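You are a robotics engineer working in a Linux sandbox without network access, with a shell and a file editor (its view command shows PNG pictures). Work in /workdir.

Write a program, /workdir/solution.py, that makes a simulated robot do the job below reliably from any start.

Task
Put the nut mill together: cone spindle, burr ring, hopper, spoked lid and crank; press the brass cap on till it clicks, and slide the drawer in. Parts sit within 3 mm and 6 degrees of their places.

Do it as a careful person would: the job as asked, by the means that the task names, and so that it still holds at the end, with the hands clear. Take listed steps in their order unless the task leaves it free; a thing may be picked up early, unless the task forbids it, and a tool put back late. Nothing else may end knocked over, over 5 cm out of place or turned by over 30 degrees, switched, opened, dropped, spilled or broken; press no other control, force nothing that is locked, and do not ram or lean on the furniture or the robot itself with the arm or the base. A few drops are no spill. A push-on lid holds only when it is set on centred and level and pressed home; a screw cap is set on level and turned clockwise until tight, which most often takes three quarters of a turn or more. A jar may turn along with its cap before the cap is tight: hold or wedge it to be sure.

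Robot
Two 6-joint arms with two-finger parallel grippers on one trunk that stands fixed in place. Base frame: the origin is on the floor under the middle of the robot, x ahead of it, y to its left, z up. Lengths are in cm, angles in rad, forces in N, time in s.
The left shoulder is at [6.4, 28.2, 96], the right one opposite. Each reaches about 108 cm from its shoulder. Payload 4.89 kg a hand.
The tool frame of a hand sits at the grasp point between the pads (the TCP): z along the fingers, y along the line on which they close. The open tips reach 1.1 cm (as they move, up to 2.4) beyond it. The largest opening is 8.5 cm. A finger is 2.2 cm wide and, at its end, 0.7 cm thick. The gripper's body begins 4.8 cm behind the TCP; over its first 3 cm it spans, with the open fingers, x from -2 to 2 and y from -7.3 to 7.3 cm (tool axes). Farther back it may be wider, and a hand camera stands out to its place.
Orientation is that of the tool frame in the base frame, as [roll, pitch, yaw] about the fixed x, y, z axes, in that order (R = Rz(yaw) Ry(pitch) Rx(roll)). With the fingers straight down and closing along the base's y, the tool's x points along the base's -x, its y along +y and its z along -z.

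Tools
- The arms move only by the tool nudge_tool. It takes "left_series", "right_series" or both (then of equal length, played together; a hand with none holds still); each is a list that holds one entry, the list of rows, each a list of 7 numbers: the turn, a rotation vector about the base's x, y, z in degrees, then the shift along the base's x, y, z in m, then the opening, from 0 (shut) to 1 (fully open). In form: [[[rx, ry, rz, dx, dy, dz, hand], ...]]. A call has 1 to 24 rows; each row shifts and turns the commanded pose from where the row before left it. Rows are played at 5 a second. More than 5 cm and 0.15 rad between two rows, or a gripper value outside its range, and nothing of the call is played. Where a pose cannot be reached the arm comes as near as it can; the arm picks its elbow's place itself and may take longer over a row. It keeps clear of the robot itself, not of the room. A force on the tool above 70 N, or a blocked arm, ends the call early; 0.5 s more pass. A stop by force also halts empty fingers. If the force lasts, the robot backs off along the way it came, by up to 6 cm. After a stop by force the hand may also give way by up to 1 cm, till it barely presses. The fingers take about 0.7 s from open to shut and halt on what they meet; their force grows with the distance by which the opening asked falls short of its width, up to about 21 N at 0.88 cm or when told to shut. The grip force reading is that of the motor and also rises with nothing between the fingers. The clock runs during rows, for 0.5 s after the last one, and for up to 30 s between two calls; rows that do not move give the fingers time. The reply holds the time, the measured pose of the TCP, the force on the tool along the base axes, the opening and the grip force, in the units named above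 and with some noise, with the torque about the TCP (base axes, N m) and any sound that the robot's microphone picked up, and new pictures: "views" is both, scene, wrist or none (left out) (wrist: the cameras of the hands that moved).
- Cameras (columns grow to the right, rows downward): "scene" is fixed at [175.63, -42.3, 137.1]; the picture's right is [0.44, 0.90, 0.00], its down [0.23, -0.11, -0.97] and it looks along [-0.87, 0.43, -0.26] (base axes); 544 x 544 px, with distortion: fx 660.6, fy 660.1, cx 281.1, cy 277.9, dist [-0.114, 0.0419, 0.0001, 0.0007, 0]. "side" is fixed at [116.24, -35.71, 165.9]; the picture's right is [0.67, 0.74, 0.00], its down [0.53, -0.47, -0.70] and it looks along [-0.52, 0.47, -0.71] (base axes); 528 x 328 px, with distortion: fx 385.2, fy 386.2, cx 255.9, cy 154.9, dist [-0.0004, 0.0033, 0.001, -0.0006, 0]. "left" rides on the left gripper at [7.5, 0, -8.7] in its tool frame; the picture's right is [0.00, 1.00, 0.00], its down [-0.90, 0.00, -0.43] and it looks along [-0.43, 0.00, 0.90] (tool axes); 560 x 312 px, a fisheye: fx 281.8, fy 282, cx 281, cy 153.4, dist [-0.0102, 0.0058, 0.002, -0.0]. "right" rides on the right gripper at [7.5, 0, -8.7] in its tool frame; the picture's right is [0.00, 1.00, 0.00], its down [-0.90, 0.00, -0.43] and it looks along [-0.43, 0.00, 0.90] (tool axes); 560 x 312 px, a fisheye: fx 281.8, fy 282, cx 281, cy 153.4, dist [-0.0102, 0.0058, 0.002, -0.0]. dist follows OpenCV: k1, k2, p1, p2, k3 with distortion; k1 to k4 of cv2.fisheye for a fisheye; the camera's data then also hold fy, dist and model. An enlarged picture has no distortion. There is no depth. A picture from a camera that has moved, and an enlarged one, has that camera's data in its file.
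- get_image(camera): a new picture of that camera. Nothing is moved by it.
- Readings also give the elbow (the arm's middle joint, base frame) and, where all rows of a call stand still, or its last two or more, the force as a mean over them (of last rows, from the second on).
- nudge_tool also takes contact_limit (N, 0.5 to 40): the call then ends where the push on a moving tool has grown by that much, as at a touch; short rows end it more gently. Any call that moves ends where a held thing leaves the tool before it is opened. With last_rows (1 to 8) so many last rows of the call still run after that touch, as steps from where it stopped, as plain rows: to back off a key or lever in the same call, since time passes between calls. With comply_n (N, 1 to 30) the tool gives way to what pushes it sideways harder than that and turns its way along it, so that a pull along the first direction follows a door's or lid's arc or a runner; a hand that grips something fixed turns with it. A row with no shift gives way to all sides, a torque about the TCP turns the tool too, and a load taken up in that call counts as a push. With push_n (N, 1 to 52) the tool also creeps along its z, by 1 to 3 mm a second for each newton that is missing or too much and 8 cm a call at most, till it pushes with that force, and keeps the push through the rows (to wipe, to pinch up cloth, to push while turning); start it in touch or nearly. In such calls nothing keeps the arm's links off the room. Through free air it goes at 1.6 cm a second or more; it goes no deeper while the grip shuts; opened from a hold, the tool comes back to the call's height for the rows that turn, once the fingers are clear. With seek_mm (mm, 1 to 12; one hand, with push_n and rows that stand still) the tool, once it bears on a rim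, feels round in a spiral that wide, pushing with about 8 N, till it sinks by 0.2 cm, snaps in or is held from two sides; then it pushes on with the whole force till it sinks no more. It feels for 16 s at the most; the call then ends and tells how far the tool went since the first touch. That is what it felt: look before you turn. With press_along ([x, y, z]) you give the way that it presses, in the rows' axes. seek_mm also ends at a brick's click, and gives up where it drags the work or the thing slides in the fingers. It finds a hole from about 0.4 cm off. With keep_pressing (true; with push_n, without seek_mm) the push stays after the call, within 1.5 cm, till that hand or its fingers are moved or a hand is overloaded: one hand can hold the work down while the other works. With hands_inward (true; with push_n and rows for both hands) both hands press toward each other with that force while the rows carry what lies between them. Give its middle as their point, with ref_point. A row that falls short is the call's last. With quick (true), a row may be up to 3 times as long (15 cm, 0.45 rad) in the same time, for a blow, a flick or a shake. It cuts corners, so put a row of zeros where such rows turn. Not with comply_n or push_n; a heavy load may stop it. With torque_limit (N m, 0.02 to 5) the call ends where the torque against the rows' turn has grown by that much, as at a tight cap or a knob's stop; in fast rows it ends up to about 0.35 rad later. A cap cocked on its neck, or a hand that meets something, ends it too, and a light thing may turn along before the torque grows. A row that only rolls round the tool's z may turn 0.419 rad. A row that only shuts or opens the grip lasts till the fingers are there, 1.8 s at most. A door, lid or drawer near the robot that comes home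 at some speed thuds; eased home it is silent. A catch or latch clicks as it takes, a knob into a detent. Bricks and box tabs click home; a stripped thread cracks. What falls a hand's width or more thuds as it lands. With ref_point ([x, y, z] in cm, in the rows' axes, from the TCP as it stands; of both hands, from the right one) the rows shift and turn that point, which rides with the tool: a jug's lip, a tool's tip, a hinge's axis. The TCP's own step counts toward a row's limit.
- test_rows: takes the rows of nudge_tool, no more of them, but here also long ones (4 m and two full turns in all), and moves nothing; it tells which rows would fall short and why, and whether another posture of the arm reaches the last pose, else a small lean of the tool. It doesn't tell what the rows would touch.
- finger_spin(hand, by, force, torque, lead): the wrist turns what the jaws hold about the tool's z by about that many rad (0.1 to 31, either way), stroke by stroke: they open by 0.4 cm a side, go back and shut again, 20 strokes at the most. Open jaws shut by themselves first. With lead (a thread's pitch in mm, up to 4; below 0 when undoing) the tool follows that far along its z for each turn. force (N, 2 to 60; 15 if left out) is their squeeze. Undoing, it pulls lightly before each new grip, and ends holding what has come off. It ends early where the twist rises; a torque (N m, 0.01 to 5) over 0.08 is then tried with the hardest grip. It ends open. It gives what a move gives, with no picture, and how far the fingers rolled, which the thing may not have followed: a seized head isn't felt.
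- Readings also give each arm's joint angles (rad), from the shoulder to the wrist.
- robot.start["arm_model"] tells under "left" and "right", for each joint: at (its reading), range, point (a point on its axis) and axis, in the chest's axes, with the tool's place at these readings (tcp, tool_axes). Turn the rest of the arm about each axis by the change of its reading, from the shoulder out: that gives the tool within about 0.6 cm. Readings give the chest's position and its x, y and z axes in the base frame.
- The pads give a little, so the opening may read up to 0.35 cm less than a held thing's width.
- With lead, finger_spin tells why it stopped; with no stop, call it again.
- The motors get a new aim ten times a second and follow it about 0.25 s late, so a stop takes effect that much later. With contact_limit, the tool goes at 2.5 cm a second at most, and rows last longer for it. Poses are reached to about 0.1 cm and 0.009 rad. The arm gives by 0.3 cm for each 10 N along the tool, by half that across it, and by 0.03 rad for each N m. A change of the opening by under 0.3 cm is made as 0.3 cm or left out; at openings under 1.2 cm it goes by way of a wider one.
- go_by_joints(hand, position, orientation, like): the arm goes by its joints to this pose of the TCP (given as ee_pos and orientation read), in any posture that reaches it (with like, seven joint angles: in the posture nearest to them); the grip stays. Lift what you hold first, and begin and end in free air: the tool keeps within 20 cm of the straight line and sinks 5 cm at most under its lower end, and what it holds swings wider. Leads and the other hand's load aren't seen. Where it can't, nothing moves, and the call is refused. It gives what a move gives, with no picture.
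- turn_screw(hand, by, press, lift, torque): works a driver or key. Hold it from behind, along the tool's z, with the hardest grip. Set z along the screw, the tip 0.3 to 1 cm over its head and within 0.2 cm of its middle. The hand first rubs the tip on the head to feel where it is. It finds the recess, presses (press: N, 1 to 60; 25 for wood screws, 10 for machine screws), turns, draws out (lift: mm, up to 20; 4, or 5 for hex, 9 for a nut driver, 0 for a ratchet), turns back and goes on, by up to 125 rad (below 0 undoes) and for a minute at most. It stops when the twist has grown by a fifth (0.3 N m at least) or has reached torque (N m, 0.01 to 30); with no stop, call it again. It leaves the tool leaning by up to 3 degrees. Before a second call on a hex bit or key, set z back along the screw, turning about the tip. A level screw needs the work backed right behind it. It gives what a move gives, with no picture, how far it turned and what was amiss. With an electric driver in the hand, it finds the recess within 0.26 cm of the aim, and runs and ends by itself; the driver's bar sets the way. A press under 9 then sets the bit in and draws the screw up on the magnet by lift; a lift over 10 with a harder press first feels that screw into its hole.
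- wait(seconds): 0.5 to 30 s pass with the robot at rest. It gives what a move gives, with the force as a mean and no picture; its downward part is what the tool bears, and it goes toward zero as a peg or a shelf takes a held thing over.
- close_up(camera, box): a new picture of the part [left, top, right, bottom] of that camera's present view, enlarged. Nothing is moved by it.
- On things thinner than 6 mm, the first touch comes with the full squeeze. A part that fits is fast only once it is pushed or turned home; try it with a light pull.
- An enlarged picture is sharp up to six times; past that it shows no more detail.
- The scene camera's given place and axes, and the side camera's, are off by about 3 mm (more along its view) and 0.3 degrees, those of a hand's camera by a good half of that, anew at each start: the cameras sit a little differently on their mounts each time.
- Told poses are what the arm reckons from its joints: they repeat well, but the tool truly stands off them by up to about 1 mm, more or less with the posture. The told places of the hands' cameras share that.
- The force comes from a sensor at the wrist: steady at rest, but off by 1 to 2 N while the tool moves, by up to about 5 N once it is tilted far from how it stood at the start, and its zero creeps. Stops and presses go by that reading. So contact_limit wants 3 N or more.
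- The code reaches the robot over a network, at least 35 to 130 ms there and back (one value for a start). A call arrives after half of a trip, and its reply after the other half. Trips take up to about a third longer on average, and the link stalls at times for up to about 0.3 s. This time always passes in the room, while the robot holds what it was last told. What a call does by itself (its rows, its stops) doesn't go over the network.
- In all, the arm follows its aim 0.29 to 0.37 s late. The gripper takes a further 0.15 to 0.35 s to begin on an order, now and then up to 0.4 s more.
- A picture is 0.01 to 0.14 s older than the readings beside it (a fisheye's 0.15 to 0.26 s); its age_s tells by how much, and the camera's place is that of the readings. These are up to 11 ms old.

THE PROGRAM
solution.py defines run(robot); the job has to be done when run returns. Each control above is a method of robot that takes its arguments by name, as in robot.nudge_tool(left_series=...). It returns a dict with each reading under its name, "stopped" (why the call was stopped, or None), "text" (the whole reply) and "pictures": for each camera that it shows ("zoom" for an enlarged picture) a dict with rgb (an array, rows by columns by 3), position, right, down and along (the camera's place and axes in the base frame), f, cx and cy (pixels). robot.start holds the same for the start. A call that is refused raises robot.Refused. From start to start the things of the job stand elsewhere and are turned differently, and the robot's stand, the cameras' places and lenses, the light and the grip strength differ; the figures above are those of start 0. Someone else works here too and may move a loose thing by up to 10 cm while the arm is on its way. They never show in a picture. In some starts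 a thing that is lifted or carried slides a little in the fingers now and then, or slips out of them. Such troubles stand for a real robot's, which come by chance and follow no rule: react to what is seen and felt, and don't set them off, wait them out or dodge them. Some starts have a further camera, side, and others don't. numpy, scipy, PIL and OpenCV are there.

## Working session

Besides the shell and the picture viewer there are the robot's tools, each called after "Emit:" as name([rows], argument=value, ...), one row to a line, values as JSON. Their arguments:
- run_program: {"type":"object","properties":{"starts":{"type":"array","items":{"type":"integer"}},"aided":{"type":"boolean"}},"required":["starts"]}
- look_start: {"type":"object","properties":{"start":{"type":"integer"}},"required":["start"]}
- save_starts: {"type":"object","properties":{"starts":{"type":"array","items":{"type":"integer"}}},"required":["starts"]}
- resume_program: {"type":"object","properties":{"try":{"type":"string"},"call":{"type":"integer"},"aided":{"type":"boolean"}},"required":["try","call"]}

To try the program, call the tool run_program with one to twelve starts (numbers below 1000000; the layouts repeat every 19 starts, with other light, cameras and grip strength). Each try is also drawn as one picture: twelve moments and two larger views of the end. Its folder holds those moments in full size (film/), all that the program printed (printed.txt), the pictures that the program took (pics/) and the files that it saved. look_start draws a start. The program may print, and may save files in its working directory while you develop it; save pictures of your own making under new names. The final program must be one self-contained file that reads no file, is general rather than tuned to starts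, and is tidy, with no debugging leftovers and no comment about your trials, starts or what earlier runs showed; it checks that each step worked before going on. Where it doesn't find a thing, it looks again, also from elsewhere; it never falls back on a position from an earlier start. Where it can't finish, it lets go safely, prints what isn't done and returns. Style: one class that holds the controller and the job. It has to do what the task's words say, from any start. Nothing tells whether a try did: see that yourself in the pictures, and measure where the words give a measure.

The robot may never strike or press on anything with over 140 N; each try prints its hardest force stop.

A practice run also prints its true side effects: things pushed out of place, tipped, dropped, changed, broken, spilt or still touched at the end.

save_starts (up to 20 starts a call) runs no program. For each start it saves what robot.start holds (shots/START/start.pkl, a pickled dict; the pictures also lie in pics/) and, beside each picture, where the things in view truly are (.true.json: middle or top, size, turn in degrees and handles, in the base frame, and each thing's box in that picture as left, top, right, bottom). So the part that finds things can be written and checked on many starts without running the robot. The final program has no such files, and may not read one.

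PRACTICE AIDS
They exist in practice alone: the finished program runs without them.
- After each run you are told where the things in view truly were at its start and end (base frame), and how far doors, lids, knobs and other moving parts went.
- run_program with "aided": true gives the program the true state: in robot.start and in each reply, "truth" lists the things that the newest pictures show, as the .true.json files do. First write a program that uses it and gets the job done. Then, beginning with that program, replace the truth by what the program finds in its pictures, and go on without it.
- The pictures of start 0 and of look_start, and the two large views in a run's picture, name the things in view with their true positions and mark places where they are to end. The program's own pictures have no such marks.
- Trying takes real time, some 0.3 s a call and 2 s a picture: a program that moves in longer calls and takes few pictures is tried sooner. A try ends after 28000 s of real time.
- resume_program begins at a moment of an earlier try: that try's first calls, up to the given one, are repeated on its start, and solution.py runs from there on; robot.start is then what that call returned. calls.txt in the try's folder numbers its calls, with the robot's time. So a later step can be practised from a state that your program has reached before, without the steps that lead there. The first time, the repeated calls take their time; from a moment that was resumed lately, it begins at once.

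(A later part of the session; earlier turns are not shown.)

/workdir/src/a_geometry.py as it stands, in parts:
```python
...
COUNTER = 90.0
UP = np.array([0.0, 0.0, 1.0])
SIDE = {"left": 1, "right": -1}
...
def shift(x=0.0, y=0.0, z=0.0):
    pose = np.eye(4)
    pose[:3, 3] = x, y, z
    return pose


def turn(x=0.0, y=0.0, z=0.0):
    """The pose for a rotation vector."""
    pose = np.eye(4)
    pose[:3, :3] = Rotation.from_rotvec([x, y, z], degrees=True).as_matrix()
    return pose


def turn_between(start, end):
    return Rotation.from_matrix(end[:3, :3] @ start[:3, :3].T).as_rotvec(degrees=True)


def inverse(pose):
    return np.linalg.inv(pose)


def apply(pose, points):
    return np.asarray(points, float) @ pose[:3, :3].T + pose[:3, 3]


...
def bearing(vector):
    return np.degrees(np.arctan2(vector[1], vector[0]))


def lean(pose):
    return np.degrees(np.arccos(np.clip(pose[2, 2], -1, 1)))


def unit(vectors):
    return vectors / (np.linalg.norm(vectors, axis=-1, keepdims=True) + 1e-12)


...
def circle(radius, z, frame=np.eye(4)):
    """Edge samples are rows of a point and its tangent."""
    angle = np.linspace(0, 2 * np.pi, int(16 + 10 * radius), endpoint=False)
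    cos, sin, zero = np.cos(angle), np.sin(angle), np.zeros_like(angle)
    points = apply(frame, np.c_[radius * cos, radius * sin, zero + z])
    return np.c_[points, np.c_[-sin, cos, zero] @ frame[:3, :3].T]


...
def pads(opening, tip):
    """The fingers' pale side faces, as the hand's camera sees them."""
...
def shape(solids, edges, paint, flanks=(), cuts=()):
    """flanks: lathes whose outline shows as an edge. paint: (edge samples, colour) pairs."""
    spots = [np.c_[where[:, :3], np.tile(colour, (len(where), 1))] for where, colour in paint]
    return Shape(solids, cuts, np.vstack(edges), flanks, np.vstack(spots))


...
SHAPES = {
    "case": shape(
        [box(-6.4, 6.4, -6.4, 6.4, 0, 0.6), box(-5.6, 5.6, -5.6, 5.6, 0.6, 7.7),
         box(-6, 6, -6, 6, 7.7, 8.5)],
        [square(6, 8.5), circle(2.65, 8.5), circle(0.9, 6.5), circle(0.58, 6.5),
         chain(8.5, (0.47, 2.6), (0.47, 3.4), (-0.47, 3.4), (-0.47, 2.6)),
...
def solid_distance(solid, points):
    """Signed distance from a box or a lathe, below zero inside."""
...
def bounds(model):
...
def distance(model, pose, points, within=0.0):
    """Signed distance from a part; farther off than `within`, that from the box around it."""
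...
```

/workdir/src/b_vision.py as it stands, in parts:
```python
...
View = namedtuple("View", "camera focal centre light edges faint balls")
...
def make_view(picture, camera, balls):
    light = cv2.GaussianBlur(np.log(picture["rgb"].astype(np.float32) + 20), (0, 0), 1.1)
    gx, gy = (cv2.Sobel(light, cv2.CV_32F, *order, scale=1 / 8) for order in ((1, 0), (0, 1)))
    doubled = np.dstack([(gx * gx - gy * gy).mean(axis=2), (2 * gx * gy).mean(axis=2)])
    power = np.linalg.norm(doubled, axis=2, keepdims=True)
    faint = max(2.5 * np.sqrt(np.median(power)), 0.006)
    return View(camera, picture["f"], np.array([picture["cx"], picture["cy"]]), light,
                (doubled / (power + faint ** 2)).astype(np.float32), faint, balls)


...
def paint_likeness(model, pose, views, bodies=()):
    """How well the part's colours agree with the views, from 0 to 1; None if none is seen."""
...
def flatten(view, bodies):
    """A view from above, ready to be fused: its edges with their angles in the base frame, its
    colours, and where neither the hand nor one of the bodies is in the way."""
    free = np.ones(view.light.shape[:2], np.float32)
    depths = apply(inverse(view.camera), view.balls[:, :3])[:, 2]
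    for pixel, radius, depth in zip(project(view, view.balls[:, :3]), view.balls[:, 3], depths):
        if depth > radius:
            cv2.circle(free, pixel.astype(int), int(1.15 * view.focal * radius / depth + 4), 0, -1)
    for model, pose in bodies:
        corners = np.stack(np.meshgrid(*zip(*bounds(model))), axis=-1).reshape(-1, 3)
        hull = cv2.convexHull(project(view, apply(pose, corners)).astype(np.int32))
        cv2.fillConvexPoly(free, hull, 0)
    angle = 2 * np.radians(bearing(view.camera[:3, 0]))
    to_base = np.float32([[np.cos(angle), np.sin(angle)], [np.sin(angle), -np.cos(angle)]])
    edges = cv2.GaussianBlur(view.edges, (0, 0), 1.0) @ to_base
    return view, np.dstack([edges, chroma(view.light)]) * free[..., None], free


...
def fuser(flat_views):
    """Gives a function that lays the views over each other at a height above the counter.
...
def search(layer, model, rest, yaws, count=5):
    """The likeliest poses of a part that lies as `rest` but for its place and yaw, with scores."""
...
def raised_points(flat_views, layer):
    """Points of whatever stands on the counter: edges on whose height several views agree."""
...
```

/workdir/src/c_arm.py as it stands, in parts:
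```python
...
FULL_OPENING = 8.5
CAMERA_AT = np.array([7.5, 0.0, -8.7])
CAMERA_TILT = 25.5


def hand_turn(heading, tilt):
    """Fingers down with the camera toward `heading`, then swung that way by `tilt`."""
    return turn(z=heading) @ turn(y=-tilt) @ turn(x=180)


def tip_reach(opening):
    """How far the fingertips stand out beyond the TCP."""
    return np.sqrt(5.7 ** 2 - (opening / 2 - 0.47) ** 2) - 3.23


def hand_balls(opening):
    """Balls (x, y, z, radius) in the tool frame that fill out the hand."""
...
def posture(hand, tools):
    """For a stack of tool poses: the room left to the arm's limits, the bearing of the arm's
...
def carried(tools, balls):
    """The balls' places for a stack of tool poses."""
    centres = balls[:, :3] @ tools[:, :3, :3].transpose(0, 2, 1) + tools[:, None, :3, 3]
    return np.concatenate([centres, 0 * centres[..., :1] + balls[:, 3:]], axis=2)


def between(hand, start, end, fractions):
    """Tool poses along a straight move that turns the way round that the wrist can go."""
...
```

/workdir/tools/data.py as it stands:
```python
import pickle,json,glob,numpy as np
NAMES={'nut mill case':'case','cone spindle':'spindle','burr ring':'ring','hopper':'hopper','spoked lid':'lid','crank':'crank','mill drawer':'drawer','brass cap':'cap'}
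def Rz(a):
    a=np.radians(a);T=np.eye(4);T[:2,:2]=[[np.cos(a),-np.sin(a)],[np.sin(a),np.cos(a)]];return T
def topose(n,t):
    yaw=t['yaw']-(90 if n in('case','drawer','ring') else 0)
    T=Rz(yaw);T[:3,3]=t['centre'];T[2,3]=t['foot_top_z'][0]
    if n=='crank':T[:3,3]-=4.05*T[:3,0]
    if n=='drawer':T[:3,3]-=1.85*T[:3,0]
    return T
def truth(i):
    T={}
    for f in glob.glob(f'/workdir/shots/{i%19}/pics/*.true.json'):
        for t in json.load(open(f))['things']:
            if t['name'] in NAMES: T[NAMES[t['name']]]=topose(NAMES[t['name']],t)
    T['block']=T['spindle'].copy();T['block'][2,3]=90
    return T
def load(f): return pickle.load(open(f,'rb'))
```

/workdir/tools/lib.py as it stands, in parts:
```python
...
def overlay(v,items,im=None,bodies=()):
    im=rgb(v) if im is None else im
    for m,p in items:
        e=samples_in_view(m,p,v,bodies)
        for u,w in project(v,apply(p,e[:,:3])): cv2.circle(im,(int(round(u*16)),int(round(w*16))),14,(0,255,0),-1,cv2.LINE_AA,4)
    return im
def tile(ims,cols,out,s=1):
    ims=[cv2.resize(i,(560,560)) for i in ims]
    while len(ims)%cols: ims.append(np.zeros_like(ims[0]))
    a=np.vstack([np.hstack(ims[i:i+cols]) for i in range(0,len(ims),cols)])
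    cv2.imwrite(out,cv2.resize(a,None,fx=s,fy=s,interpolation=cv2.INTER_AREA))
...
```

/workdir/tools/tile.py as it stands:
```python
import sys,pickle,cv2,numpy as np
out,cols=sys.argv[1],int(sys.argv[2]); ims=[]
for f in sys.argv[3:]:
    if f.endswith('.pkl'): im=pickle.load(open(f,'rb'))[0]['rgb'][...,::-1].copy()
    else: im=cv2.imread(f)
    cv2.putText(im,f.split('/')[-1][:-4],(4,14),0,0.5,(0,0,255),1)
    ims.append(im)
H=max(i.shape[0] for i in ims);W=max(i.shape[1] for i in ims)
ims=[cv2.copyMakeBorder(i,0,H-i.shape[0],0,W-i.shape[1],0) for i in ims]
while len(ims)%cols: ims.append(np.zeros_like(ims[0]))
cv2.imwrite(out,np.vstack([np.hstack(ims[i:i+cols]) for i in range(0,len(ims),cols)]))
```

View /tmp/c.png

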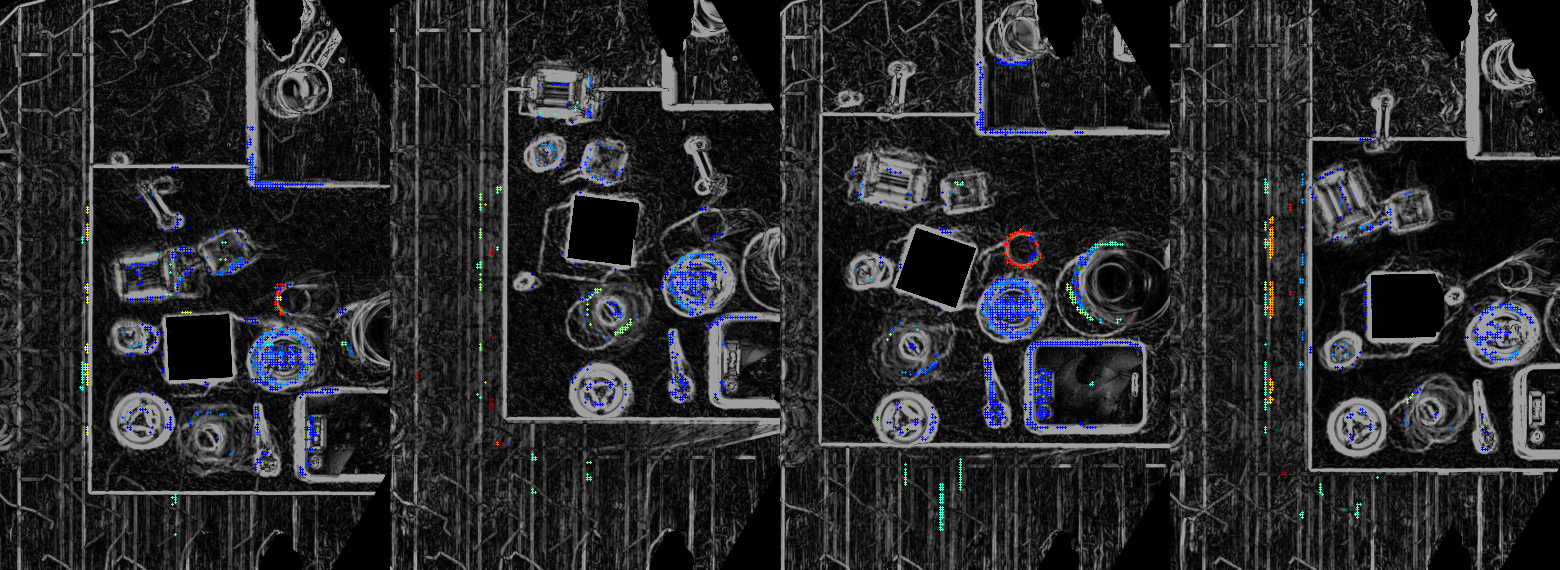

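```bash
cd /workdir && cat > /tmp/t4.py <<'EOF'
exec(open('/workdir/tools/lib.py').read())
for hd in (60,40,20):
  for tilt in (25.5,35):
    out=[]
    for x in (52,67,82,96,100):
        r=[]
        for h,ys in (('left',(42,26,10)),('right',(-28,-12,4))):
            for y in ys:
                T=shift(x,y,130)@hand_turn(-SIDE[h]*hd,tilt)@shift(*-CAMERA_AT)
                r.append(int(posture(h,T[None])[0][0]))
        out.append(r)
    print(hd,tilt,out)
EOF
python3 /tmp/t4.py; python3 tools/tile.py /tmp/f.png 3 runs/003_start13/{case_obl,drawer}.pkl runs/004_start13/{drawer_side,crank_side,spindle_side}.pkl runs/006_start13/slot.pkl
```

```text
60 25.5 [[16, 17, 12, 17, 13, 7], [16, 17, 13, 17, 14, 9], [7, 8, 6, 8, 6, 2], [-4, -3, -5, -3, -4, -8], [-7, -6, -8, -6, -8, -12]]
60 35 [[11, 11, 12, 11, 13, 6], [11, 12, 13, 12, 13, 8], [9, 10, 9, 10, 9, 4], [-2, -1, -2, -1, -2, -6], [-5, -4, -6, -4, -6, -10]]
40 25.5 [[17, 12, 4, 13, 5, 0], [17, 11, 5, 12, 6, 1], [11, 11, 6, 11, 7, 3], [0, 0, -2, 0, -2, -6], [-3, -3, -5, -3, -5, -10]]
40 35 [[11, 12, 4, 13, 5, 0], [12, 11, 5, 11, 6, 1], [13, 10, 6, 11, 6, 2], [2, 2, 0, 2, 0, -4], [-1, -1, -3, 0, -3, -7]]
20 25.5 [[13, 4, -2, 5, -2, 2], [9, 3, -1, 4, -1, 0], [8, 3, 0, 4, 0, -2], [2, 1, -1, 1, -1, -6], [-1, -1, -5, -1, -4, -9]]
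20 35 [[13, 3, -2, 4, -2, 1], [9, 3, -1, 4, -1, 0], [7, 3, 0, 3, 0, -2], [4, 3, 0, 3, 0, -4], [1, 0, -2, 0, -2, -7]]
```

View /tmp/f.png

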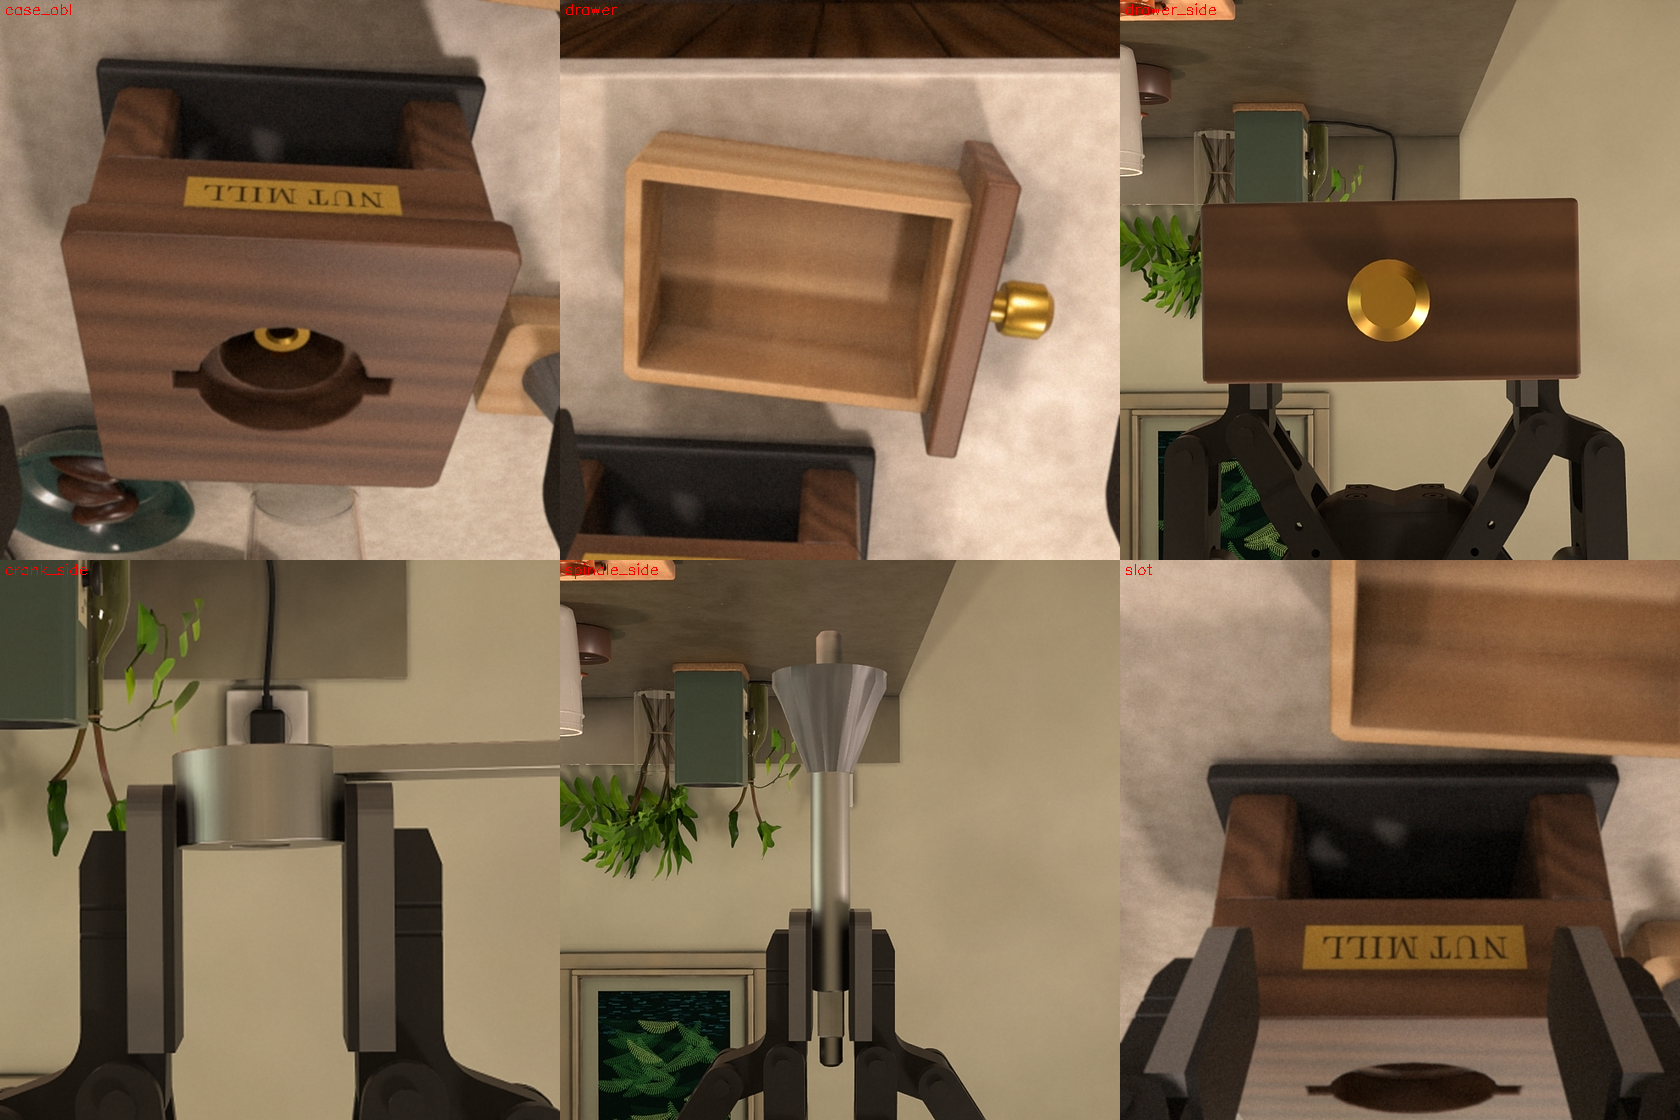

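```bash
cd /workdir
python3 - <<'EOF'
p='/workdir/src/c_arm.py'; s=open(p).read()
s=s.replace('''CAMERA_AT = np.array([7.5, 0.0, -8.7])
CAMERA_TILT = 25.5
''','''CAMERA_TILT = 25.5
CAMERA = shift(7.5, 0, -8.8) @ turn(y=-CAMERA_TILT) @ turn(z=90)
''')
s=s.rstrip('\n')+'''


def straight(hand, start, end, step=4.0, angle=7.5):
    """The poses of a straight move in steps of at most the given size, without the start."""
    turns = Rotation.from_matrix(between(hand, start, end, np.linspace(0, 1, 9))[:, :3, :3])
    swept = 8 * np.degrees((turns[1:] * turns[:-1].inv()).magnitude().max())
    count = int(max(np.linalg.norm(end[:3, 3] - start[:3, 3]) / step, swept / angle)) + 1
    return between(hand, start, end, np.arange(1, count + 1) / count)


def raised(pose, *heights):
    return np.array([shift(z=height) @ pose for height in heights])


'''
open(p,'w').write(s)
EOF
cat > src/d_job.py <<'EOF'
# ---------------------------------------------------------------- the job

# width: of the part between the pads. opening: on the way in and out. spots: (bearing in the
# part's frame, ahead, aside) of the grip. height: of the pads' lowest corner. tilt: the best one.
Grip = namedtuple("Grip", "width opening spots height tilt")
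# place: in the case's frame. way: out of the seat. depth: how far out it first touches.
# clear: how far out it is free to move sideways. guide: the part it is lined up on.
# back: how far the hand stands back to see that part.
Seat = namedtuple("Seat", "place yaws way depth clear guide back")
Plan = namedtuple("Plan", "hand hold goal")

ROUND = range(0, 360, 15)
CENTRED = [(about, 0, 0) for about in ROUND]
GRIPS = {
    "case": Grip(3.6, 5.5, [(a, 0, s) for a in (90, 270) for s in (-4.2, 4.2)], 7.5, 0),
    "spindle": Grip(1.2, 3.6, CENTRED, 8.3, 25),
    "ring": Grip(5.15, 7.0, CENTRED, 1.3, 35),
    "hopper": Grip(0.35, 2.2, [(a, 0, s) for a in ROUND for s in (-4.8, 4.8)], 4.45, 0),
    "lid": Grip(2.6, 4.4, CENTRED, 1.25, 25),
    "crank": Grip(2.4, 4.0, CENTRED, 0.55, 25),
    "cap": Grip(2.1, 3.8, CENTRED, 0.25, 25),
    "drawer": Grip(7.2, 8.5, [(a, x * np.cos(np.radians(a)), 0) for a in (0, 180)
                              for x in (1.5, 2.3, 3.1)], 1.0, 25),
    "knob": Grip(2.0, 3.8, [(0, 7.3, 0), (180, -7.3, 0)], 1.3, 35),
}
SEATS = {
    "spindle": Seat(shift(z=5.4), ROUND, UP, 1.1, 4.5, "case", 4.5),
    "ring": Seat(shift(z=7.35), (0, 180), UP, 1.15, 12.5, "case", 5.5),
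    "hopper": Seat(shift(z=8.5), ROUND, UP, 1.25, 11.5, "ring", 7.0),
    "lid": Seat(shift(z=13.25), ROUND, UP, 5.4, 6.5, "spindle", 6.5),
    "crank": Seat(shift(z=16.4), (0, 90, 180, 270), UP, 2.25, 3.2, "spindle", 2.8),
    "cap": Seat(shift(z=17.8), ROUND, UP, 0.85, 1.8, "spindle", 2.6),
    "drawer": Seat(shift(5.2, 0, 0.68), (0,), np.array([1.0, 0, 0]), 5.9, 7.0, "case", 1.0),
}
DRAWER_HOME = shift(0.05, 0, 0.6)
YAWS = {"case": range(0, 180, 5), "hopper": [0], "lid": [0], "drawer": range(0, 360, 4),
        "crank": range(0, 360, 4), "block": range(0, 90, 6), "ring": range(0, 180, 15), "cap": [0]}
TILTS = (-25, -12, 0, 12, 25, 35, 45, 60)


def hold_for(grip, spot, tilt):
    """The tool's pose in the part's frame."""
    about, ahead, aside = spot
    tip, turned = tip_reach(grip.width), hand_turn(0, tilt)
    bite = apply(turned, (-0.5 * np.clip(tilt / 25, -1, 1), 0, tip - 0.3))
    lowest = apply(turned, [(-1.1, 0, tip), (1.1, 0, tip)])[:, 2].min()
    return turn(z=about) @ shift(ahead - bite[0], aside, grip.height - lowest) @ turned


def corners(model, pose):
    return apply(pose, np.stack(np.meshgrid(*zip(*bounds(model))), axis=-1).reshape(-1, 3))


def overlap(body, others, gap=0.0):
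    """Whether the (model, pose) body comes nearer than `gap` to one of the others."""
    return any(distance(*a, apply(b[1], b[0].edges[:, :3]), gap).min() < gap
               for other in others for a, b in ((body, other), (other, body)))


class Setback(Exception):
    """A step went wrong and has to be tried again."""


class Missing(Setback):
    """A part is not where it was."""


class MillAssembler:
    def __init__(self, robot):
        self.robot = robot
        self.readings = dict(robot.start)
        self.hand = "right"
        self.aim = self.tool()
        self.opening = FULL_OPENING
        self.camera_error = {}
        self.parts = {}
        self.mounted = []
        self.clutter = cKDTree(np.zeros((1, 3)))
        self.held = None
        self.in_hand = np.eye(4)

    # ------------------------------------------------------------ moving

    def tool(self):
        pose = shift(*self.readings[self.hand + "_ee_pos"])
        angles = self.readings[self.hand + "_orientation"]
        pose[:3, :3] = Rotation.from_euler("xyz", angles).as_matrix()
        return pose

    def play(self, tools, **options):
        """Leads the working hand through the poses. Returns why it was stopped, if it was."""
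        for first in range(0, len(tools), 24):
            rows = []
            for tool in tools[first:first + 24]:
                step = [*turn_between(self.aim, tool), *(tool[:3, 3] - self.aim[:3, 3]) / 100]
                rows.append([*map(float, step), self.opening / FULL_OPENING])
                self.aim = tool
            reply = self.robot.nudge_tool(**{self.hand + "_series": [rows]}, views="none", **options)
            self.readings.update(reply)
            if reply["stopped"] or np.linalg.norm(self.aim[:3, 3] - self.tool()[:3, 3]) > 0.5:
                self.aim = self.tool()
            if reply["stopped"]:
                return reply["stopped"]
        return None

    def move(self, goal, step=3.0, **options):
        return self.play([*straight(self.hand, self.aim, goal, step), goal], **options)

    def feel(self, goal, step=0.1, limit=4.0):
        """A slow move that ends at a touch."""
        return self.play(straight(self.hand, self.aim, goal, step), contact_limit=limit)

    def set_fingers(self, opening):
        self.opening = opening
        self.play([self.aim] * 4)

    def bodies(self, *without):
        return [(SHAPES[name], pose) for name, pose in self.parts.items() if name not in without]

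    def risk(self, hand, tools, balls, bodies, margin=1.5):
        """For each tool pose, a cost for coming near things and limits; infinite past them."""
        room, _, arm = posture(hand, tools)
        balls = np.concatenate([carried(tools, balls), arm], axis=1)
        centres, radii = balls[..., :3], balls[..., 3]
        gaps = [distance(*body, centres, radii.ravel() + margin) for body in bodies]
        gaps = (np.array(gaps + [centres[..., 2] - COUNTER]) - radii).min(axis=2)
        loose = self.clutter.query(centres, distance_upper_bound=8)[0] - radii
        cost = (np.maximum(1 - gaps / margin, 0) ** 2).sum(axis=0)
        cost += 0.5 * (np.maximum(1 - loose / (margin + 0.5), 0) ** 2).sum(axis=1)
        cost += 2 * np.maximum(1 - room / 4, 0) ** 2
        return np.where((room < 0) | (gaps.min(axis=0) < 0), np.inf, cost)

    def travel(self, goal):
        """Rises, crosses over and comes down, on the lowest way that is clear of everything."""
        balls = hand_balls(self.readings[self.hand + "_opening"])
        if self.held:
            load = apply(self.in_hand, np.vstack([SHAPES[self.held].edges[::2, :3], (0, 0, 0)]))
            balls = np.vstack([balls, np.c_[load, np.zeros(len(load))]])
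        routes = []
        for detour in ([], [shift(58, 28 * SIDE[self.hand]) @ hand_turn(-80 * SIDE[self.hand], 15)]):
            for rise in (0, 3, 6, 10, 15, 21):
                level = max(self.aim[2, 3], goal[2, 3]) + rise
                tops = [shift(z=level - pose[2, 3]) @ pose for pose in (self.aim, *detour, goal)]
                across = np.concatenate([straight(self.hand, *leg) for leg in zip(tops, tops[1:])])
                cost = self.risk(self.hand, across, balls, self.bodies(self.held), 2.5).max()
                routes.append((cost + 0.03 * rise + 0.5 * len(detour), tops[0], across))
                if cost == 0:
                    break
        cost, top, across = min(routes, key=lambda route: route[0])
        if np.isinf(cost):
            raise Setback("no clear way for the arm")
        stopped = self.play([*straight(self.hand, self.aim, top, 2.5), top, *across, across[-1],
                             *straight(self.hand, across[-1], goal, 2.5), goal, goal])
        self.check_load()
        if stopped:
            raise Setback(f"the arm was stopped on its way: {stopped}")

    def park(self):
        self.travel(shift(38, 48 * SIDE[self.hand], 124) @ hand_turn(180, 0))

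    def use(self, hand):
        """Makes this the working hand, with the other one out of its way."""
        if hand != self.hand:
            self.park()
            self.hand = hand
            self.aim = self.tool()
            self.opening = min(self.readings[hand + "_opening"], FULL_OPENING)

    # ------------------------------------------------------------ looking

    def picture(self, frame):
        """An enlarged view of that box of the working hand's camera."""
        picture = self.robot.close_up(camera=self.hand, box=frame)["pictures"]["zoom"]
        told, tool = shift(*picture["position"]), self.tool()
        axes = np.c_[picture["right"], picture["down"], picture["along"]]
        told[:3, :3] = Rotation.from_matrix(axes).as_matrix()
        error = self.camera_error.get(self.hand, np.eye(4))
        balls = carried(tool[None], hand_balls(self.readings[self.hand + "_opening"]))[0]
        if self.held:
            self.parts[self.held] = tool @ self.in_hand
        return make_view(picture, tool @ error @ inverse(tool) @ told, balls)

    def pixels(self, tool, points):
        """About where the points lie in the fisheye picture, and that picture's size."""
        lens = self.robot.start["pictures"][self.hand]
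        local = apply(inverse(tool @ CAMERA), points)
        angle = np.arctan2(np.linalg.norm(local[..., :2], axis=-1), local[..., 2])
        pixels = [lens["cx"], lens["cy"]] + lens["f"] * angle[..., None] * unit(local[..., :2])
        return pixels, np.array(lens["rgb"].shape[1::-1])

    def zoom(self, points):
        pixels, size = self.pixels(self.tool(), points)
        low, high = np.clip([pixels.min(axis=0), pixels.max(axis=0)], 0, size)
        half = np.clip(0.5 * (high - low).max() + 12, 47, size.min() / 2)
        middle = np.clip((low + high) / 2, half, size - half)
        return self.picture([int(round(v)) for v in (*(middle - half), *(middle + half))])

    def calibrate(self):
        """Finds how far the camera is off its told place, from how it sees the fingers."""
        self.set_fingers(FULL_OPENING / 2)
        opening, tool = self.readings[self.hand + "_opening"], self.tool()
        model = pads(opening, tip_reach(opening))
        view = self.zoom(apply(tool, model.edges[:, :3]))._replace(balls=np.zeros((0, 4)))
        found = fit(model, tool, [view], (0.15, 0.15, 0.15, 0, 0, 0))
        self.camera_error[self.hand] = inverse(found.pose) @ tool if found.support > 0.5 else np.eye(4)

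    def survey(self):
        """Overlapping views from above, with both hands if they are empty."""
        views = []
        for hand in [self.hand] if self.held else sorted(SIDE, key=lambda h: h == self.hand):
            self.use(hand)
            places = (42, 26, 10) if hand == "left" else (-28, -12, 4)
            for x, heading, tilt in ((52, 60, 25.5), (67, 60, 25.5), (82, 55, 25.5), (94, 30, 35)):
                places = places[::-1]
                for y in places:
                    turned = hand_turn(-SIDE[hand] * heading, tilt)
                    tool = shift(x, y, COUNTER + 40) @ turned @ shift(*-CAMERA[:3, 3])
                    if posture(hand, tool[None])[0][0] > 0:
                        self.travel(tool)
                        if hand not in self.camera_error:
                            self.calibrate()
                        if not self.held and self.opening < FULL_OPENING:
                            self.set_fingers(FULL_OPENING)
                        views.append(self.picture([128, 0, 434, 306]))
        return views

    def take_stock(self):
        """Finds the case, the loose parts and whatever else stands on the counter."""
        views = self.survey()

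        def refined(name, pose):
            near = sorted(views, key=lambda v: np.linalg.norm(v.camera[:3, 3] - pose[:3, 3]))
            return fit(SHAPES[name], pose, near[:5], (0.2, 0.2, 0, 0, 0, 3)).pose

        hidden = [(SHAPES[self.held], self.in_hand)] if self.held else []
        layer = fuser([flatten(view, []) for view in views])
        case = refined("case", search(layer, SHAPES["case"], np.eye(4), YAWS["case"], 1)[0][1])
        if case[:3, 0] @ self.parts.get("case", case)[:3, 0] < 0:
            case = case @ turn(z=180)
        self.set_case(case)
        self.parts = {n: p for n, p in self.parts.items() if n in ("case", self.held, *self.mounted)}
        flat_views = [flatten(view, self.bodies(self.held)) for view in views]
        layer = fuser(flat_views)
        for name in YAWS:
            if name not in self.parts:
                for _, pose in search(layer, SHAPES[name], np.eye(4), YAWS[name]):
                    if not overlap((SHAPES[name], pose), self.bodies(self.held)):
                        self.parts[name] = refined(name, pose)
                        break
        if "block" in self.parts:
            self.parts.setdefault("spindle", self.parts["block"] @ shift(z=0.5))
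        points = raised_points(flat_views, layer)
        for model, pose in self.bodies(self.held):
            points = points[solid_distance(bounds(model), apply(inverse(pose), points)) > 1.5]
        columns = np.vstack([points - drop * UP for drop in range(13)] + [np.zeros(3)])
        self.clutter = cKDTree(np.unique(np.round(columns[columns[:, 2] > COUNTER] * 2) / 2, axis=0))

    def set_case(self, pose):
        motion = pose @ inverse(self.parts.get("case", pose))
        self.parts.update({name: motion @ self.parts[name] for name in self.mounted}, case=pose)

    def vantage(self, eyes, point):
        """Takes a hand's camera to the handiest of the places, with the point in its view."""
        options = []
        tools = np.array([shift(*eye) @ hand_turn(heading, tilt) @ shift(*-CAMERA[:3, 3])
                          for eye in eyes for heading in ROUND for tilt in (0, 25, 45, 60)])
        seen = unit(np.array([apply(inverse(tool @ CAMERA), point) for tool in tools]))
        off = np.hypot(seen[:, 0] / 0.5, (seen[:, 1] + 0.1) / 0.25)
        tools, off = tools[off < 1], off[off < 1]
        for hand in [self.hand] if self.held else SIDE:
            cost = self.risk(hand, tools, hand_balls(FULL_OPENING), self.bodies(self.held), 2.5)
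            cost += 0.3 * off ** 2 + 0.5 * (hand != self.hand)
            options.append((cost.min(), hand, tools[cost.argmin()]))
        cost, hand, tool = min(options, key=lambda option: option[0])
        if np.isinf(cost):
            raise Setback("no place to look from")
        self.use(hand)
        self.travel(tool)

    def measure(self, name, views, spread, frame=None, least=0.45):
        """Fits the part to the views, starting from where it is thought to be."""
        found = fit(SHAPES[name], self.parts[name], views, spread, frame, self.bodies(name))
        if found.support < least:
            raise Missing(f"the {name} is not where it was")
        if name == "case":
            self.set_case(found.pose)
        self.parts[name] = found.pose
        return found.pose

    def view_of(self, name):
        return self.zoom(apply(self.parts[name], SHAPES[name].edges[:, :3]))

    def find_front(self):
        """The case looks the same both ways round from above; its label tells the front."""
        case = self.parts["case"]
        self.vantage(apply(case, [(x, y, 24) for x in (-16, 16) for y in (-5, 0, 5)]),
                     apply(case, (0, 0, 6)))
        view = self.view_of("case")
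        case = self.measure("case", [view], (0.3, 0.3, 0.1, 0, 0, 2))
        self.set_case(max((case, case @ turn(z=180)),
                          key=lambda pose: paint_likeness(SHAPES["case"], pose, [view])))

    # ------------------------------------------------------------ handling

    def plan(self, name, grip, goals, way=lambda goal: [goal]):
        """The hand, the hold and the goal with the least risk, both here and at the goal."""
        model, others = SHAPES[name], self.bodies(name)
        shut = hand_balls(grip.width + 0.4)
        both = np.vstack([shut, hand_balls(grip.opening)])
        holds = np.array([hold_for(grip, spot, tilt) for spot in grip.spots for tilt in TILTS])
        liking = np.tile(((np.array(TILTS) - grip.tilt) / 22) ** 2, len(grip.spots))

        def coming_down(hand, pose, some_holds):
            tools = np.concatenate([raised(pose @ hold, 0, 3, 7) for hold in some_holds])
            cost = self.risk(hand, tools, both, others + [(model, pose)])
            return cost.reshape(-1, 3).max(axis=1)

        starts = [(cost, hand, hold) for hand in SIDE for cost, hold in zip(
            coming_down(hand, self.parts[name], holds) + liking + 0.3 * (hand != self.hand), holds)]
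        best, least = None, np.inf
        for cost, hand, hold in sorted(starts, key=lambda start: start[0])[:60]:
            if cost >= least:
                break
            for goal in goals:
                tools = np.array([tool for tool in way(goal, hold)])
                total = cost + self.risk(hand, tools, shut, others).max()
                if total < least:
                    total += coming_down(hand, goal, [hold])[0]
                if total < least:
                    best, least = Plan(hand, hold, goal), total
        if best is None:
            raise Setback(f"no hand can take the {name} to its place")
        return best

    def grasp(self, name, grip, plan):
        """Looks closely at the part, comes down around it and shuts the fingers on it."""
        self.use(plan.hand)
        self.set_fingers(grip.opening)
        self.travel(shift(z=7) @ self.parts[name] @ plan.hold)
        pose = self.measure(name, [self.view_of(name)], SPREADS[name])
        self.move(shift(z=3) @ pose @ plan.hold)
        if self.feel(pose @ plan.hold, step=0.4, limit=6):
            raise Missing(f"the fingers met something at the {name}")
        self.set_fingers(0.0)
        self.held, self.in_hand = name, inverse(self.tool()) @ pose
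        self.width = grip.width
        self.check_load()

    def check_load(self):
        if self.held and abs(self.readings[self.hand + "_opening"] - self.width) > min(0.5, 0.7 * self.width):
            name, self.held = self.held, None
            raise Missing(f"the {name} is not in the fingers")

    def measure_load(self):
        """The part may have shifted in the fingers."""
        self.check_load()
        self.parts[self.held] = self.tool() @ self.in_hand
        pads_middle = self.tool() @ shift(z=tip_reach(self.width) - 0.8)
        pose = self.measure(self.held, [self.view_of(self.held)], (0.2, 0.06, 0.2, 1, 3, 1.5), pads_middle)
        self.in_hand = inverse(self.tool()) @ pose

    def let_go(self, opening):
        self.parts[self.held] = self.tool() @ self.in_hand
        self.held = None
        self.set_fingers(opening)
        self.move(shift(z=7) @ self.aim, 1.5)

    def lookout(self, name, goal, hold):
        """Where the hand stands, as it will be turned at the seat, to see past its load."""
        seat, tool = SEATS[name], goal @ hold
        out = seat.clear * self.parts["case"][:3, :3] @ seat.way
        back = -seat.back * np.cross(UP, tool[:3, 1])
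        return shift(*(out + back + (seat.way[2] < 1) * 3 * UP)) @ tool

    def way_in(self, name, goal, hold):
        seat = SEATS[name]
        out = self.parts["case"][:3, :3] @ seat.way
        return [shift(*out * d) @ goal @ hold for d in np.linspace(0, seat.clear, 4)] + [self.lookout(name, goal, hold)]

    def goals(self, name):
        seat, base = SEATS[name], self.parts["case"].copy()
        if seat.guide == "spindle":
            spindle = self.parts["spindle"]
            top = apply(spindle, (0, 0, 12.8))
            base = shift(*top[:2], top[2] - 18.2) @ turn(z=bearing(spindle[:3, 0]))
        elif seat.guide == "ring":
            base[:2, 3] = apply(self.parts["ring"], (0, 0, 2.4))[:2]
        return [base @ seat.place @ turn(z=yaw) for yaw in seat.yaws]

    def sight_seat(self, name):
        guide = SEATS[name].guide
        if guide == "spindle":
            top = self.parts["spindle"] @ shift(z=12.4)
            view = self.zoom(apply(top, [(x, y, z) for x in (-1, 1) for y in (-1, 1) for z in (-2, 1)]))
            self.measure("spindle", [view], (0.15, 0.15, 0.05, 0.3, 0.3, 18), top)
        else:
            view = self.view_of("case")
            self.measure("case", [view], (0.2, 0.2, 0.08, 0, 0, 1.5))
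            if guide == "ring":
                self.measure("ring", [self.view_of("ring")], (0.06, 0.06, 0.02, 0, 0, 1))

    def mount(self, name):
        seat, grip = SEATS[name], GRIPS[name]
        plan = self.plan(name, grip, self.goals(name), lambda goal, hold: self.way_in(name, goal, hold))
        self.grasp(name, grip, plan)
        self.move(shift(z=3) @ self.aim, 0.8)
        self.measure_load()
        self.travel(self.lookout(name, plan.goal, inverse(self.in_hand)))
        self.measure_load()
        self.sight_seat(name)
        goal = min(self.goals(name), key=lambda g: np.linalg.norm(turn_between(g, plan.goal)))
        out = self.parts["case"][:3, :3] @ seat.way
        tool = goal @ inverse(self.in_hand)
        self.move(shift(*out * seat.clear) @ tool, 1.5)
        self.feel(shift(*out * (seat.depth + 0.3)) @ tool, 0.5)
        self.insert(name, goal, out)
        if name == "cap":
            self.play([self.aim] * 8, push_n=20, press_along=[0, 0, -1])
        self.let_go(grip.opening)
        self.mounted.append(name)

    def insert(self, name, goal, out):
        across = np.array([np.cross(out, (0, 1, 0)), np.cross(out, np.cross(out, (0, 1, 0)))])
        offsets = [(0, 0)] + [(r * np.cos(a), r * np.sin(a)) for r in (0.09, 0.18) for a in np.arange(6) * 2.1 + (np.arange(6) > 2)]
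        for offset in offsets:
            tool = shift(*(np.array(offset) @ unit(across))) @ goal @ inverse(self.in_hand)
            now = (self.aim[:3, 3] - tool[:3, 3]) @ out
            self.move(shift(*out * now) @ tool, 0.2)
            self.feel(shift(*out * -0.25) @ tool)
            left = (self.tool()[:3, 3] - tool[:3, 3]) @ out
            if left < (0.7 if name == "cap" else 0.25):
                return
            self.move(shift(*out * 0.4) @ self.aim, 0.2)
            self.measure_load()
        raise Setback(f"the {name} does not go in")

    def shut_drawer(self):
        home = self.parts["case"] @ DRAWER_HOME
        plan = self.plan("drawer", GRIPS["knob"], [home], lambda goal, hold: [goal @ hold])
        self.grasp("drawer", GRIPS["knob"], plan)
        way = -self.parts["case"][:3, 0]
        left = (home[:3, 3] - self.parts["drawer"][:3, 3]) @ way
        self.feel(shift(*way * (left + 0.3)) @ self.aim, 0.15, 5)
        self.let_go(GRIPS["knob"].opening)

    def assemble(self):
        self.take_stock()
        self.find_front()
        for name in SEATS:
            self.mount(name)
        self.shut_drawer()
        self.park()


SPREADS = {name: (0.3, 0.3, 0.05, 0, 0, 0 if name in ("hopper", "lid", "cap") else 3) for name in SHAPES}
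SPREADS["spindle"] = (0.3, 0.3, 0.05, 0.5, 0.5, 18)


def run(robot):
    MillAssembler(robot).assemble()
EOF
cat > dev/trace.py <<'EOF'


import pickle, time, traceback
np.set_printoptions(precision=2, suppress=True, linewidth=170)
NAMES={'nut mill case':'case','cone spindle':'spindle','burr ring':'ring','hopper':'hopper','spoked lid':'lid','crank':'crank','mill drawer':'drawer','brass cap':'cap','spindle block':'block'}
def topose(n,t):
    T=turn(z=t['yaw']-(90 if n in('case','drawer','ring') else 0));T[:3,3]=t['centre'];T[2,3]=t['foot_top_z'][0]
    if n=='crank':T[:3,3]-=4.05*T[:3,0]
    if n=='drawer':T[:3,3]-=1.85*T[:3,0]
    return T
def desc(p): return f"{p[:3,3]} yaw {bearing(p[:3,0]):.1f} lean {lean(p):.1f}"
_fit=fit; LOG=dict(n=0,who=None,on=False)
def fit(model,pose,views,spread,frame=None,bodies=()):
    r=_fit(model,pose,views,spread,frame,bodies)
    name=next((n for n in SHAPES if SHAPES[n] is model),'other')
    if len(views)<5:
        LOG['n']+=1
        print(f"   fit{LOG['n']:03d} {name} sup {r.support:.2f} {desc(r.pose)} d {r.pose[:3,3]-pose[:3,3]} r {turn_between(pose,r.pose)}")
        vs=[dict(camera=v.camera,focal=v.focal,centre=v.centre,balls=v.balls,jpg=cv2.imencode('.jpg',np.clip(np.exp(v.light)-20,0,255).astype(np.uint8))[1] if not hasattr(LOG['who'],'raw') else LOG['who'].raw[id(v.light)]) for v in views]
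        pickle.dump(dict(name=name,pose=pose,views=vs,spread=spread,frame=frame,bodies=[(next((n for n in SHAPES if SHAPES[n] is m),'other'),p) for m,p in bodies],out=r.pose,support=r.support,tool=LOG['who'].tool(),opening=LOG['who'].readings[LOG['who'].hand+'_opening']),open(f"fit{LOG['n']:03d}.pkl",'wb'))
    return r
_make_view=make_view
def make_view(picture,camera,balls):
    v=_make_view(picture,camera,balls); LOG['who'].raw[id(v.light)]=cv2.imencode('.png',picture['rgb'])[1]; return v
class Traced(MillAssembler):
    def __init__(s,robot):
        super().__init__(robot); LOG['who']=s; s.raw={}; s.truth={}; s.note(robot.start)
    def note(s,rep):
        tr=rep.get('truth')
        if tr:
            for t in (tr['things'] if isinstance(tr,dict) else tr):
                if t['name'] in NAMES: s.truth[NAMES[t['name']]]=topose(NAMES[t['name']],t)
    def play(s,tools,**o):
        r=super().play(tools,**o); L=s.readings; h=s.hand
        if o or r: print(f"   t{L['time']:.0f} {o} stop={r} p {s.tool()[:3,3]} off {s.tool()[:3,3]-tools[-1][:3,3]} F {L[h+'_contact_force']} T {L[h+'_wrist_torque']} op {L[h+'_opening']}")
        for l in L['text'].splitlines():
            if any(w in l.lower() for w in ('sound','click','thud','sank','felt','short')): print('   >>',l[:260])
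        return r
    def plan(s,name,*a,**k):
        t=time.process_time(); p=super().plan(name,*a,**k); T=s.parts[name]@p.hold; G=p.goal@p.hold
        print(f"PLAN {name} t{s.readings['time']:.0f} {p.hand} head {bearing(T[:3,1])+90:.0f}->{bearing(G[:3,1])+90:.0f} tilt {np.degrees(np.arcsin(T[2,0])):.0f} cpu {time.process_time()-t:.1f}")
        return p
    def take_stock(s):
        t=time.process_time(); super().take_stock(); print('STOCK cpu',round(time.process_time()-t,1),'t',s.readings['time'],{h:e[:3,3] for h,e in s.camera_error.items()})
        for n,p in s.parts.items(): print('  ',n,desc(p))
        pickle.dump((s.parts,s.clutter.data,s.camera_error),open('stock.pkl','wb'))
def run(robot):
    try: Traced(robot).assemble()
    except Exception: print(traceback.format_exc()[-900:])
EOF
cat > dev.sh <<'EOF'
#!/bin/bash
cd /workdir; cat src/a_geometry.py src/b_vision.py src/c_arm.py src/d_job.py dev/trace.py "$@" > solution.py; python3 -c "exec(open('solution.py').read())"
EOF
chmod +x dev.sh; ./dev.sh; python3 - <<'EOF'
exec(open('/workdir/tools/lib.py').read())
print(CAMERA)
print(hand_turn(30,20), bearing(hand_turn(30,20)[:3,1])+90, np.cross(UP,hand_turn(30,20)[:3,1]))
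EOF
```

```text
[[ 0.   -0.9  -0.43  7.5 ]
 [ 1.    0.    0.    0.  ]
 [ 0.   -0.43  0.9  -8.8 ]
 [ 0.    0.    0.    1.  ]]
[[ 0.81  0.5   0.3   0.  ]
 [ 0.47 -0.87  0.17  0.  ]
 [ 0.34  0.   -0.94  0.  ]
 [ 0.    0.    0.    1.  ]] 29.999999999999993 [ 0.87  0.5  -0.  ]
```

Emit:
run_program(starts=[13], aided=true)

```text
start 13: the program ran to its end; ended at 140 s after 60 calls; force stops 0; side effects: none; picture: runs/008_start13/film.png
truly, at the start (base frame, cm): nut mill case middle [63.9, 4.7, 94.2], turned -93.0 degrees; cone spindle middle [72.0, 17.2, 97.1], turned -95.0 degrees; burr ring middle [49.4, -7.3, 91.2], turned 117.0 degrees; hopper middle [61.3, -11.8, 92.7], turned -99.0 degrees; spoked lid middle [64.8, -26.0, 91.3], turned -157.0 degrees; crank middle [56.4, 26.7, 92.0], turned -106.0 degrees; mill drawer middle [50.2, 10.2, 92.2], turned 172.0 degrees; brass cap middle [54.6, 35.9, 90.9], turned -73.0 degrees; spindle block middle [72.0, 17.2, 90.9], turned -95.0 degrees; teaspoon middle [78.5, -22.0, 90.7], turned -82.0 degrees; dried date middle [80.2, -5.6, 91.5], turned -95.0 degrees; kitchen scale tare button middle [88.4, -26.5, 91.9], slid to -0.0 (shut 0.0, open 0.2); dried date middle [82.3, -5.7, 91.4], turned -88.0 degrees; date dish middle [82.5, -5.5, 91.4], turned -90.0 degrees; drinking glass middle [84.5, 6.0, 95.5], turned -90.0 degrees
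truly, at the end (base frame, cm): nut mill case middle [63.9, 4.7, 94.2], turned -93.0 degrees; cone spindle middle [72.0, 17.2, 97.1], turned -95.0 degrees; burr ring middle [49.4, -7.3, 91.2], turned 117.0 degrees; hopper middle [61.3, -11.8, 92.7], turned -99.0 degrees; spoked lid middle [64.8, -26.0, 91.3], turned -157.0 degrees; crank middle [56.4, 26.7, 92.0], turned -106.0 degrees; mill drawer middle [50.2, 10.2, 92.2], turned 172.0 degrees; brass cap middle [54.6, 35.9, 90.9], turned -73.0 degrees; spindle block middle [72.0, 17.2, 90.9], turned -95.0 degrees; dried date middle [80.2, -5.6, 91.5], turned -95.0 degrees; drinking glass middle [84.5, 6.0, 95.5], turned -90.0 degrees; dried date middle [82.3, -5.7, 91.4], turned -88.0 degrees; date dish middle [82.5, -5.5, 91.4], turned -90.0 degrees; dried date middle [84.8, -5.4, 91.5], turned -82.0 degrees; teaspoon middle [78.5, -22.0, 90.7], turned -82.0 degrees
truly, parts that move: kitchen scale tare button slides from 0 (shut) to 2 (open) mm: -0 at the start, -0 to -0 on the way, -0 at the end; hanging ring turns from -80 (shut) to 80 (open) degrees: -0 at the start, -0 to -0 on the way, -0 at the end
   fit001 other sup 0.82 [ 50.46  12.75 118.57] yaw -59.9 lean 154.5 d [-0.1   0.16 -0.3 ] r [0. 0. 0.]
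   fit002 other sup 0.84 [ 50.47   1.57 118.92] yaw 60.2 lean 154.5 d [0.03 0.22 0.06] r [-0.  0. -0.]
STOCK cpu 34.7 t 100.6 {'left': array([ 0.29, -0.  , -0.19]), 'right': array([-0.21,  0.08, -0.04])}
   case [63.8  4.8 90. ] yaw 175.0 lean 0.0
   hopper [ 61.2 -11.6  90. ] yaw 0.0 lean 0.0
   lid [ 64.6 -26.   90. ] yaw 0.0 lean 0.0
   drawer [50.   8.8 90. ] yaw 84.0 lean 0.0
   crank [57.4 30.6 90. ] yaw -104.0 lean 0.0
   block [72.  17.4 90. ] yaw 84.0 lean 0.0
   ring [49.2 -7.2 90. ] yaw 30.0 lean 0.0
   cap [54.4 35.8 90. ] yaw 0.0 lean 0.0
   spindle [72.  17.4 90.5] yaw 84.0 lean 0.0
   fit003 case sup 0.00 [63.8  4.8 90. ] yaw 175.0 lean 0.0 d [0. 0. 0.] r [0. 0. 0.]
Traceback (most recent call last):
  File "solution.py", line 1156, in run
    try: Traced(robot).assemble()
         ~~~~~~~~~~~~~~~~~~~~~~^^
  File "solution.py", line 1096, in assemble
    self.find_front()
    ~~~~~~~~~~~~~~~^^
  File "solution.py", line 947, in find_front
    case = self.measure("case", [view], (0.3, 0.3, 0.1, 0, 0, 2))
  File "solution.py", line 932, in measure
    raise Missing(f"the {name} is not where it was")
<run_path>.Missing: the case is not where it was
```

```bash
cd /workdir && python3 - <<'EOF'
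p='src/b_vision.py'; s=open(p).read()
s=s.replace('''    return View(camera, picture["f"], np.array([picture["cx"], picture["cy"]]), light,
                (doubled / (power + faint ** 2)).astype(np.float32), faint, balls)''','''    ahead = apply(inverse(camera), balls[:, :3])[:, 2] > balls[:, 3]
    return View(camera, picture["f"], np.array([picture["cx"], picture["cy"]]), light,
                (doubled / (power + faint ** 2)).astype(np.float32), faint, balls[ahead])''')
s=s.replace('''        if depth > radius:
            cv2.circle(free''','''        cv2.circle(free''')
open(p,'w').write(s)
EOF
cat > tools/fv.py <<'EOF'
# usage: fv.py rundir out cols n1 n2 ...   overlays of saved fits (green: result)
exec(open('/workdir/tools/lib.py').read())
def loadfit(f):
    D=load(f); D['views']=[make_view(dict(rgb=cv2.imdecode(v['jpg'],1),f=v['focal'],cx=v['centre'][0],cy=v['centre'][1]),v['camera'],v['balls']) for v in D['views']]
    D['model']=SHAPES.get(D['name']) or pads(D['opening'],tip_reach(D['opening'])); D['bodies']=[(SHAPES[n],p) for n,p in D['bodies']]
    return D
if __name__=='__main__' and len(sys.argv)>3:
    ims=[]
    for n in sys.argv[4:]:
        D=loadfit(n if n.endswith('pkl') else f'{sys.argv[1]}/fit{int(n):03d}.pkl')
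        for v in D['views']:
            im=overlay(v,[(D['model'],D['out'])],bodies=D['bodies']); cv2.putText(im,f"{n[-22:]} {D['name']} {D['support']:.2f}",(4,16),0,.55,(0,0,255),2); ims.append(im)
    tile(ims,int(sys.argv[3]),sys.argv[2])
EOF
./dev.sh
```

```text
(no output)
```

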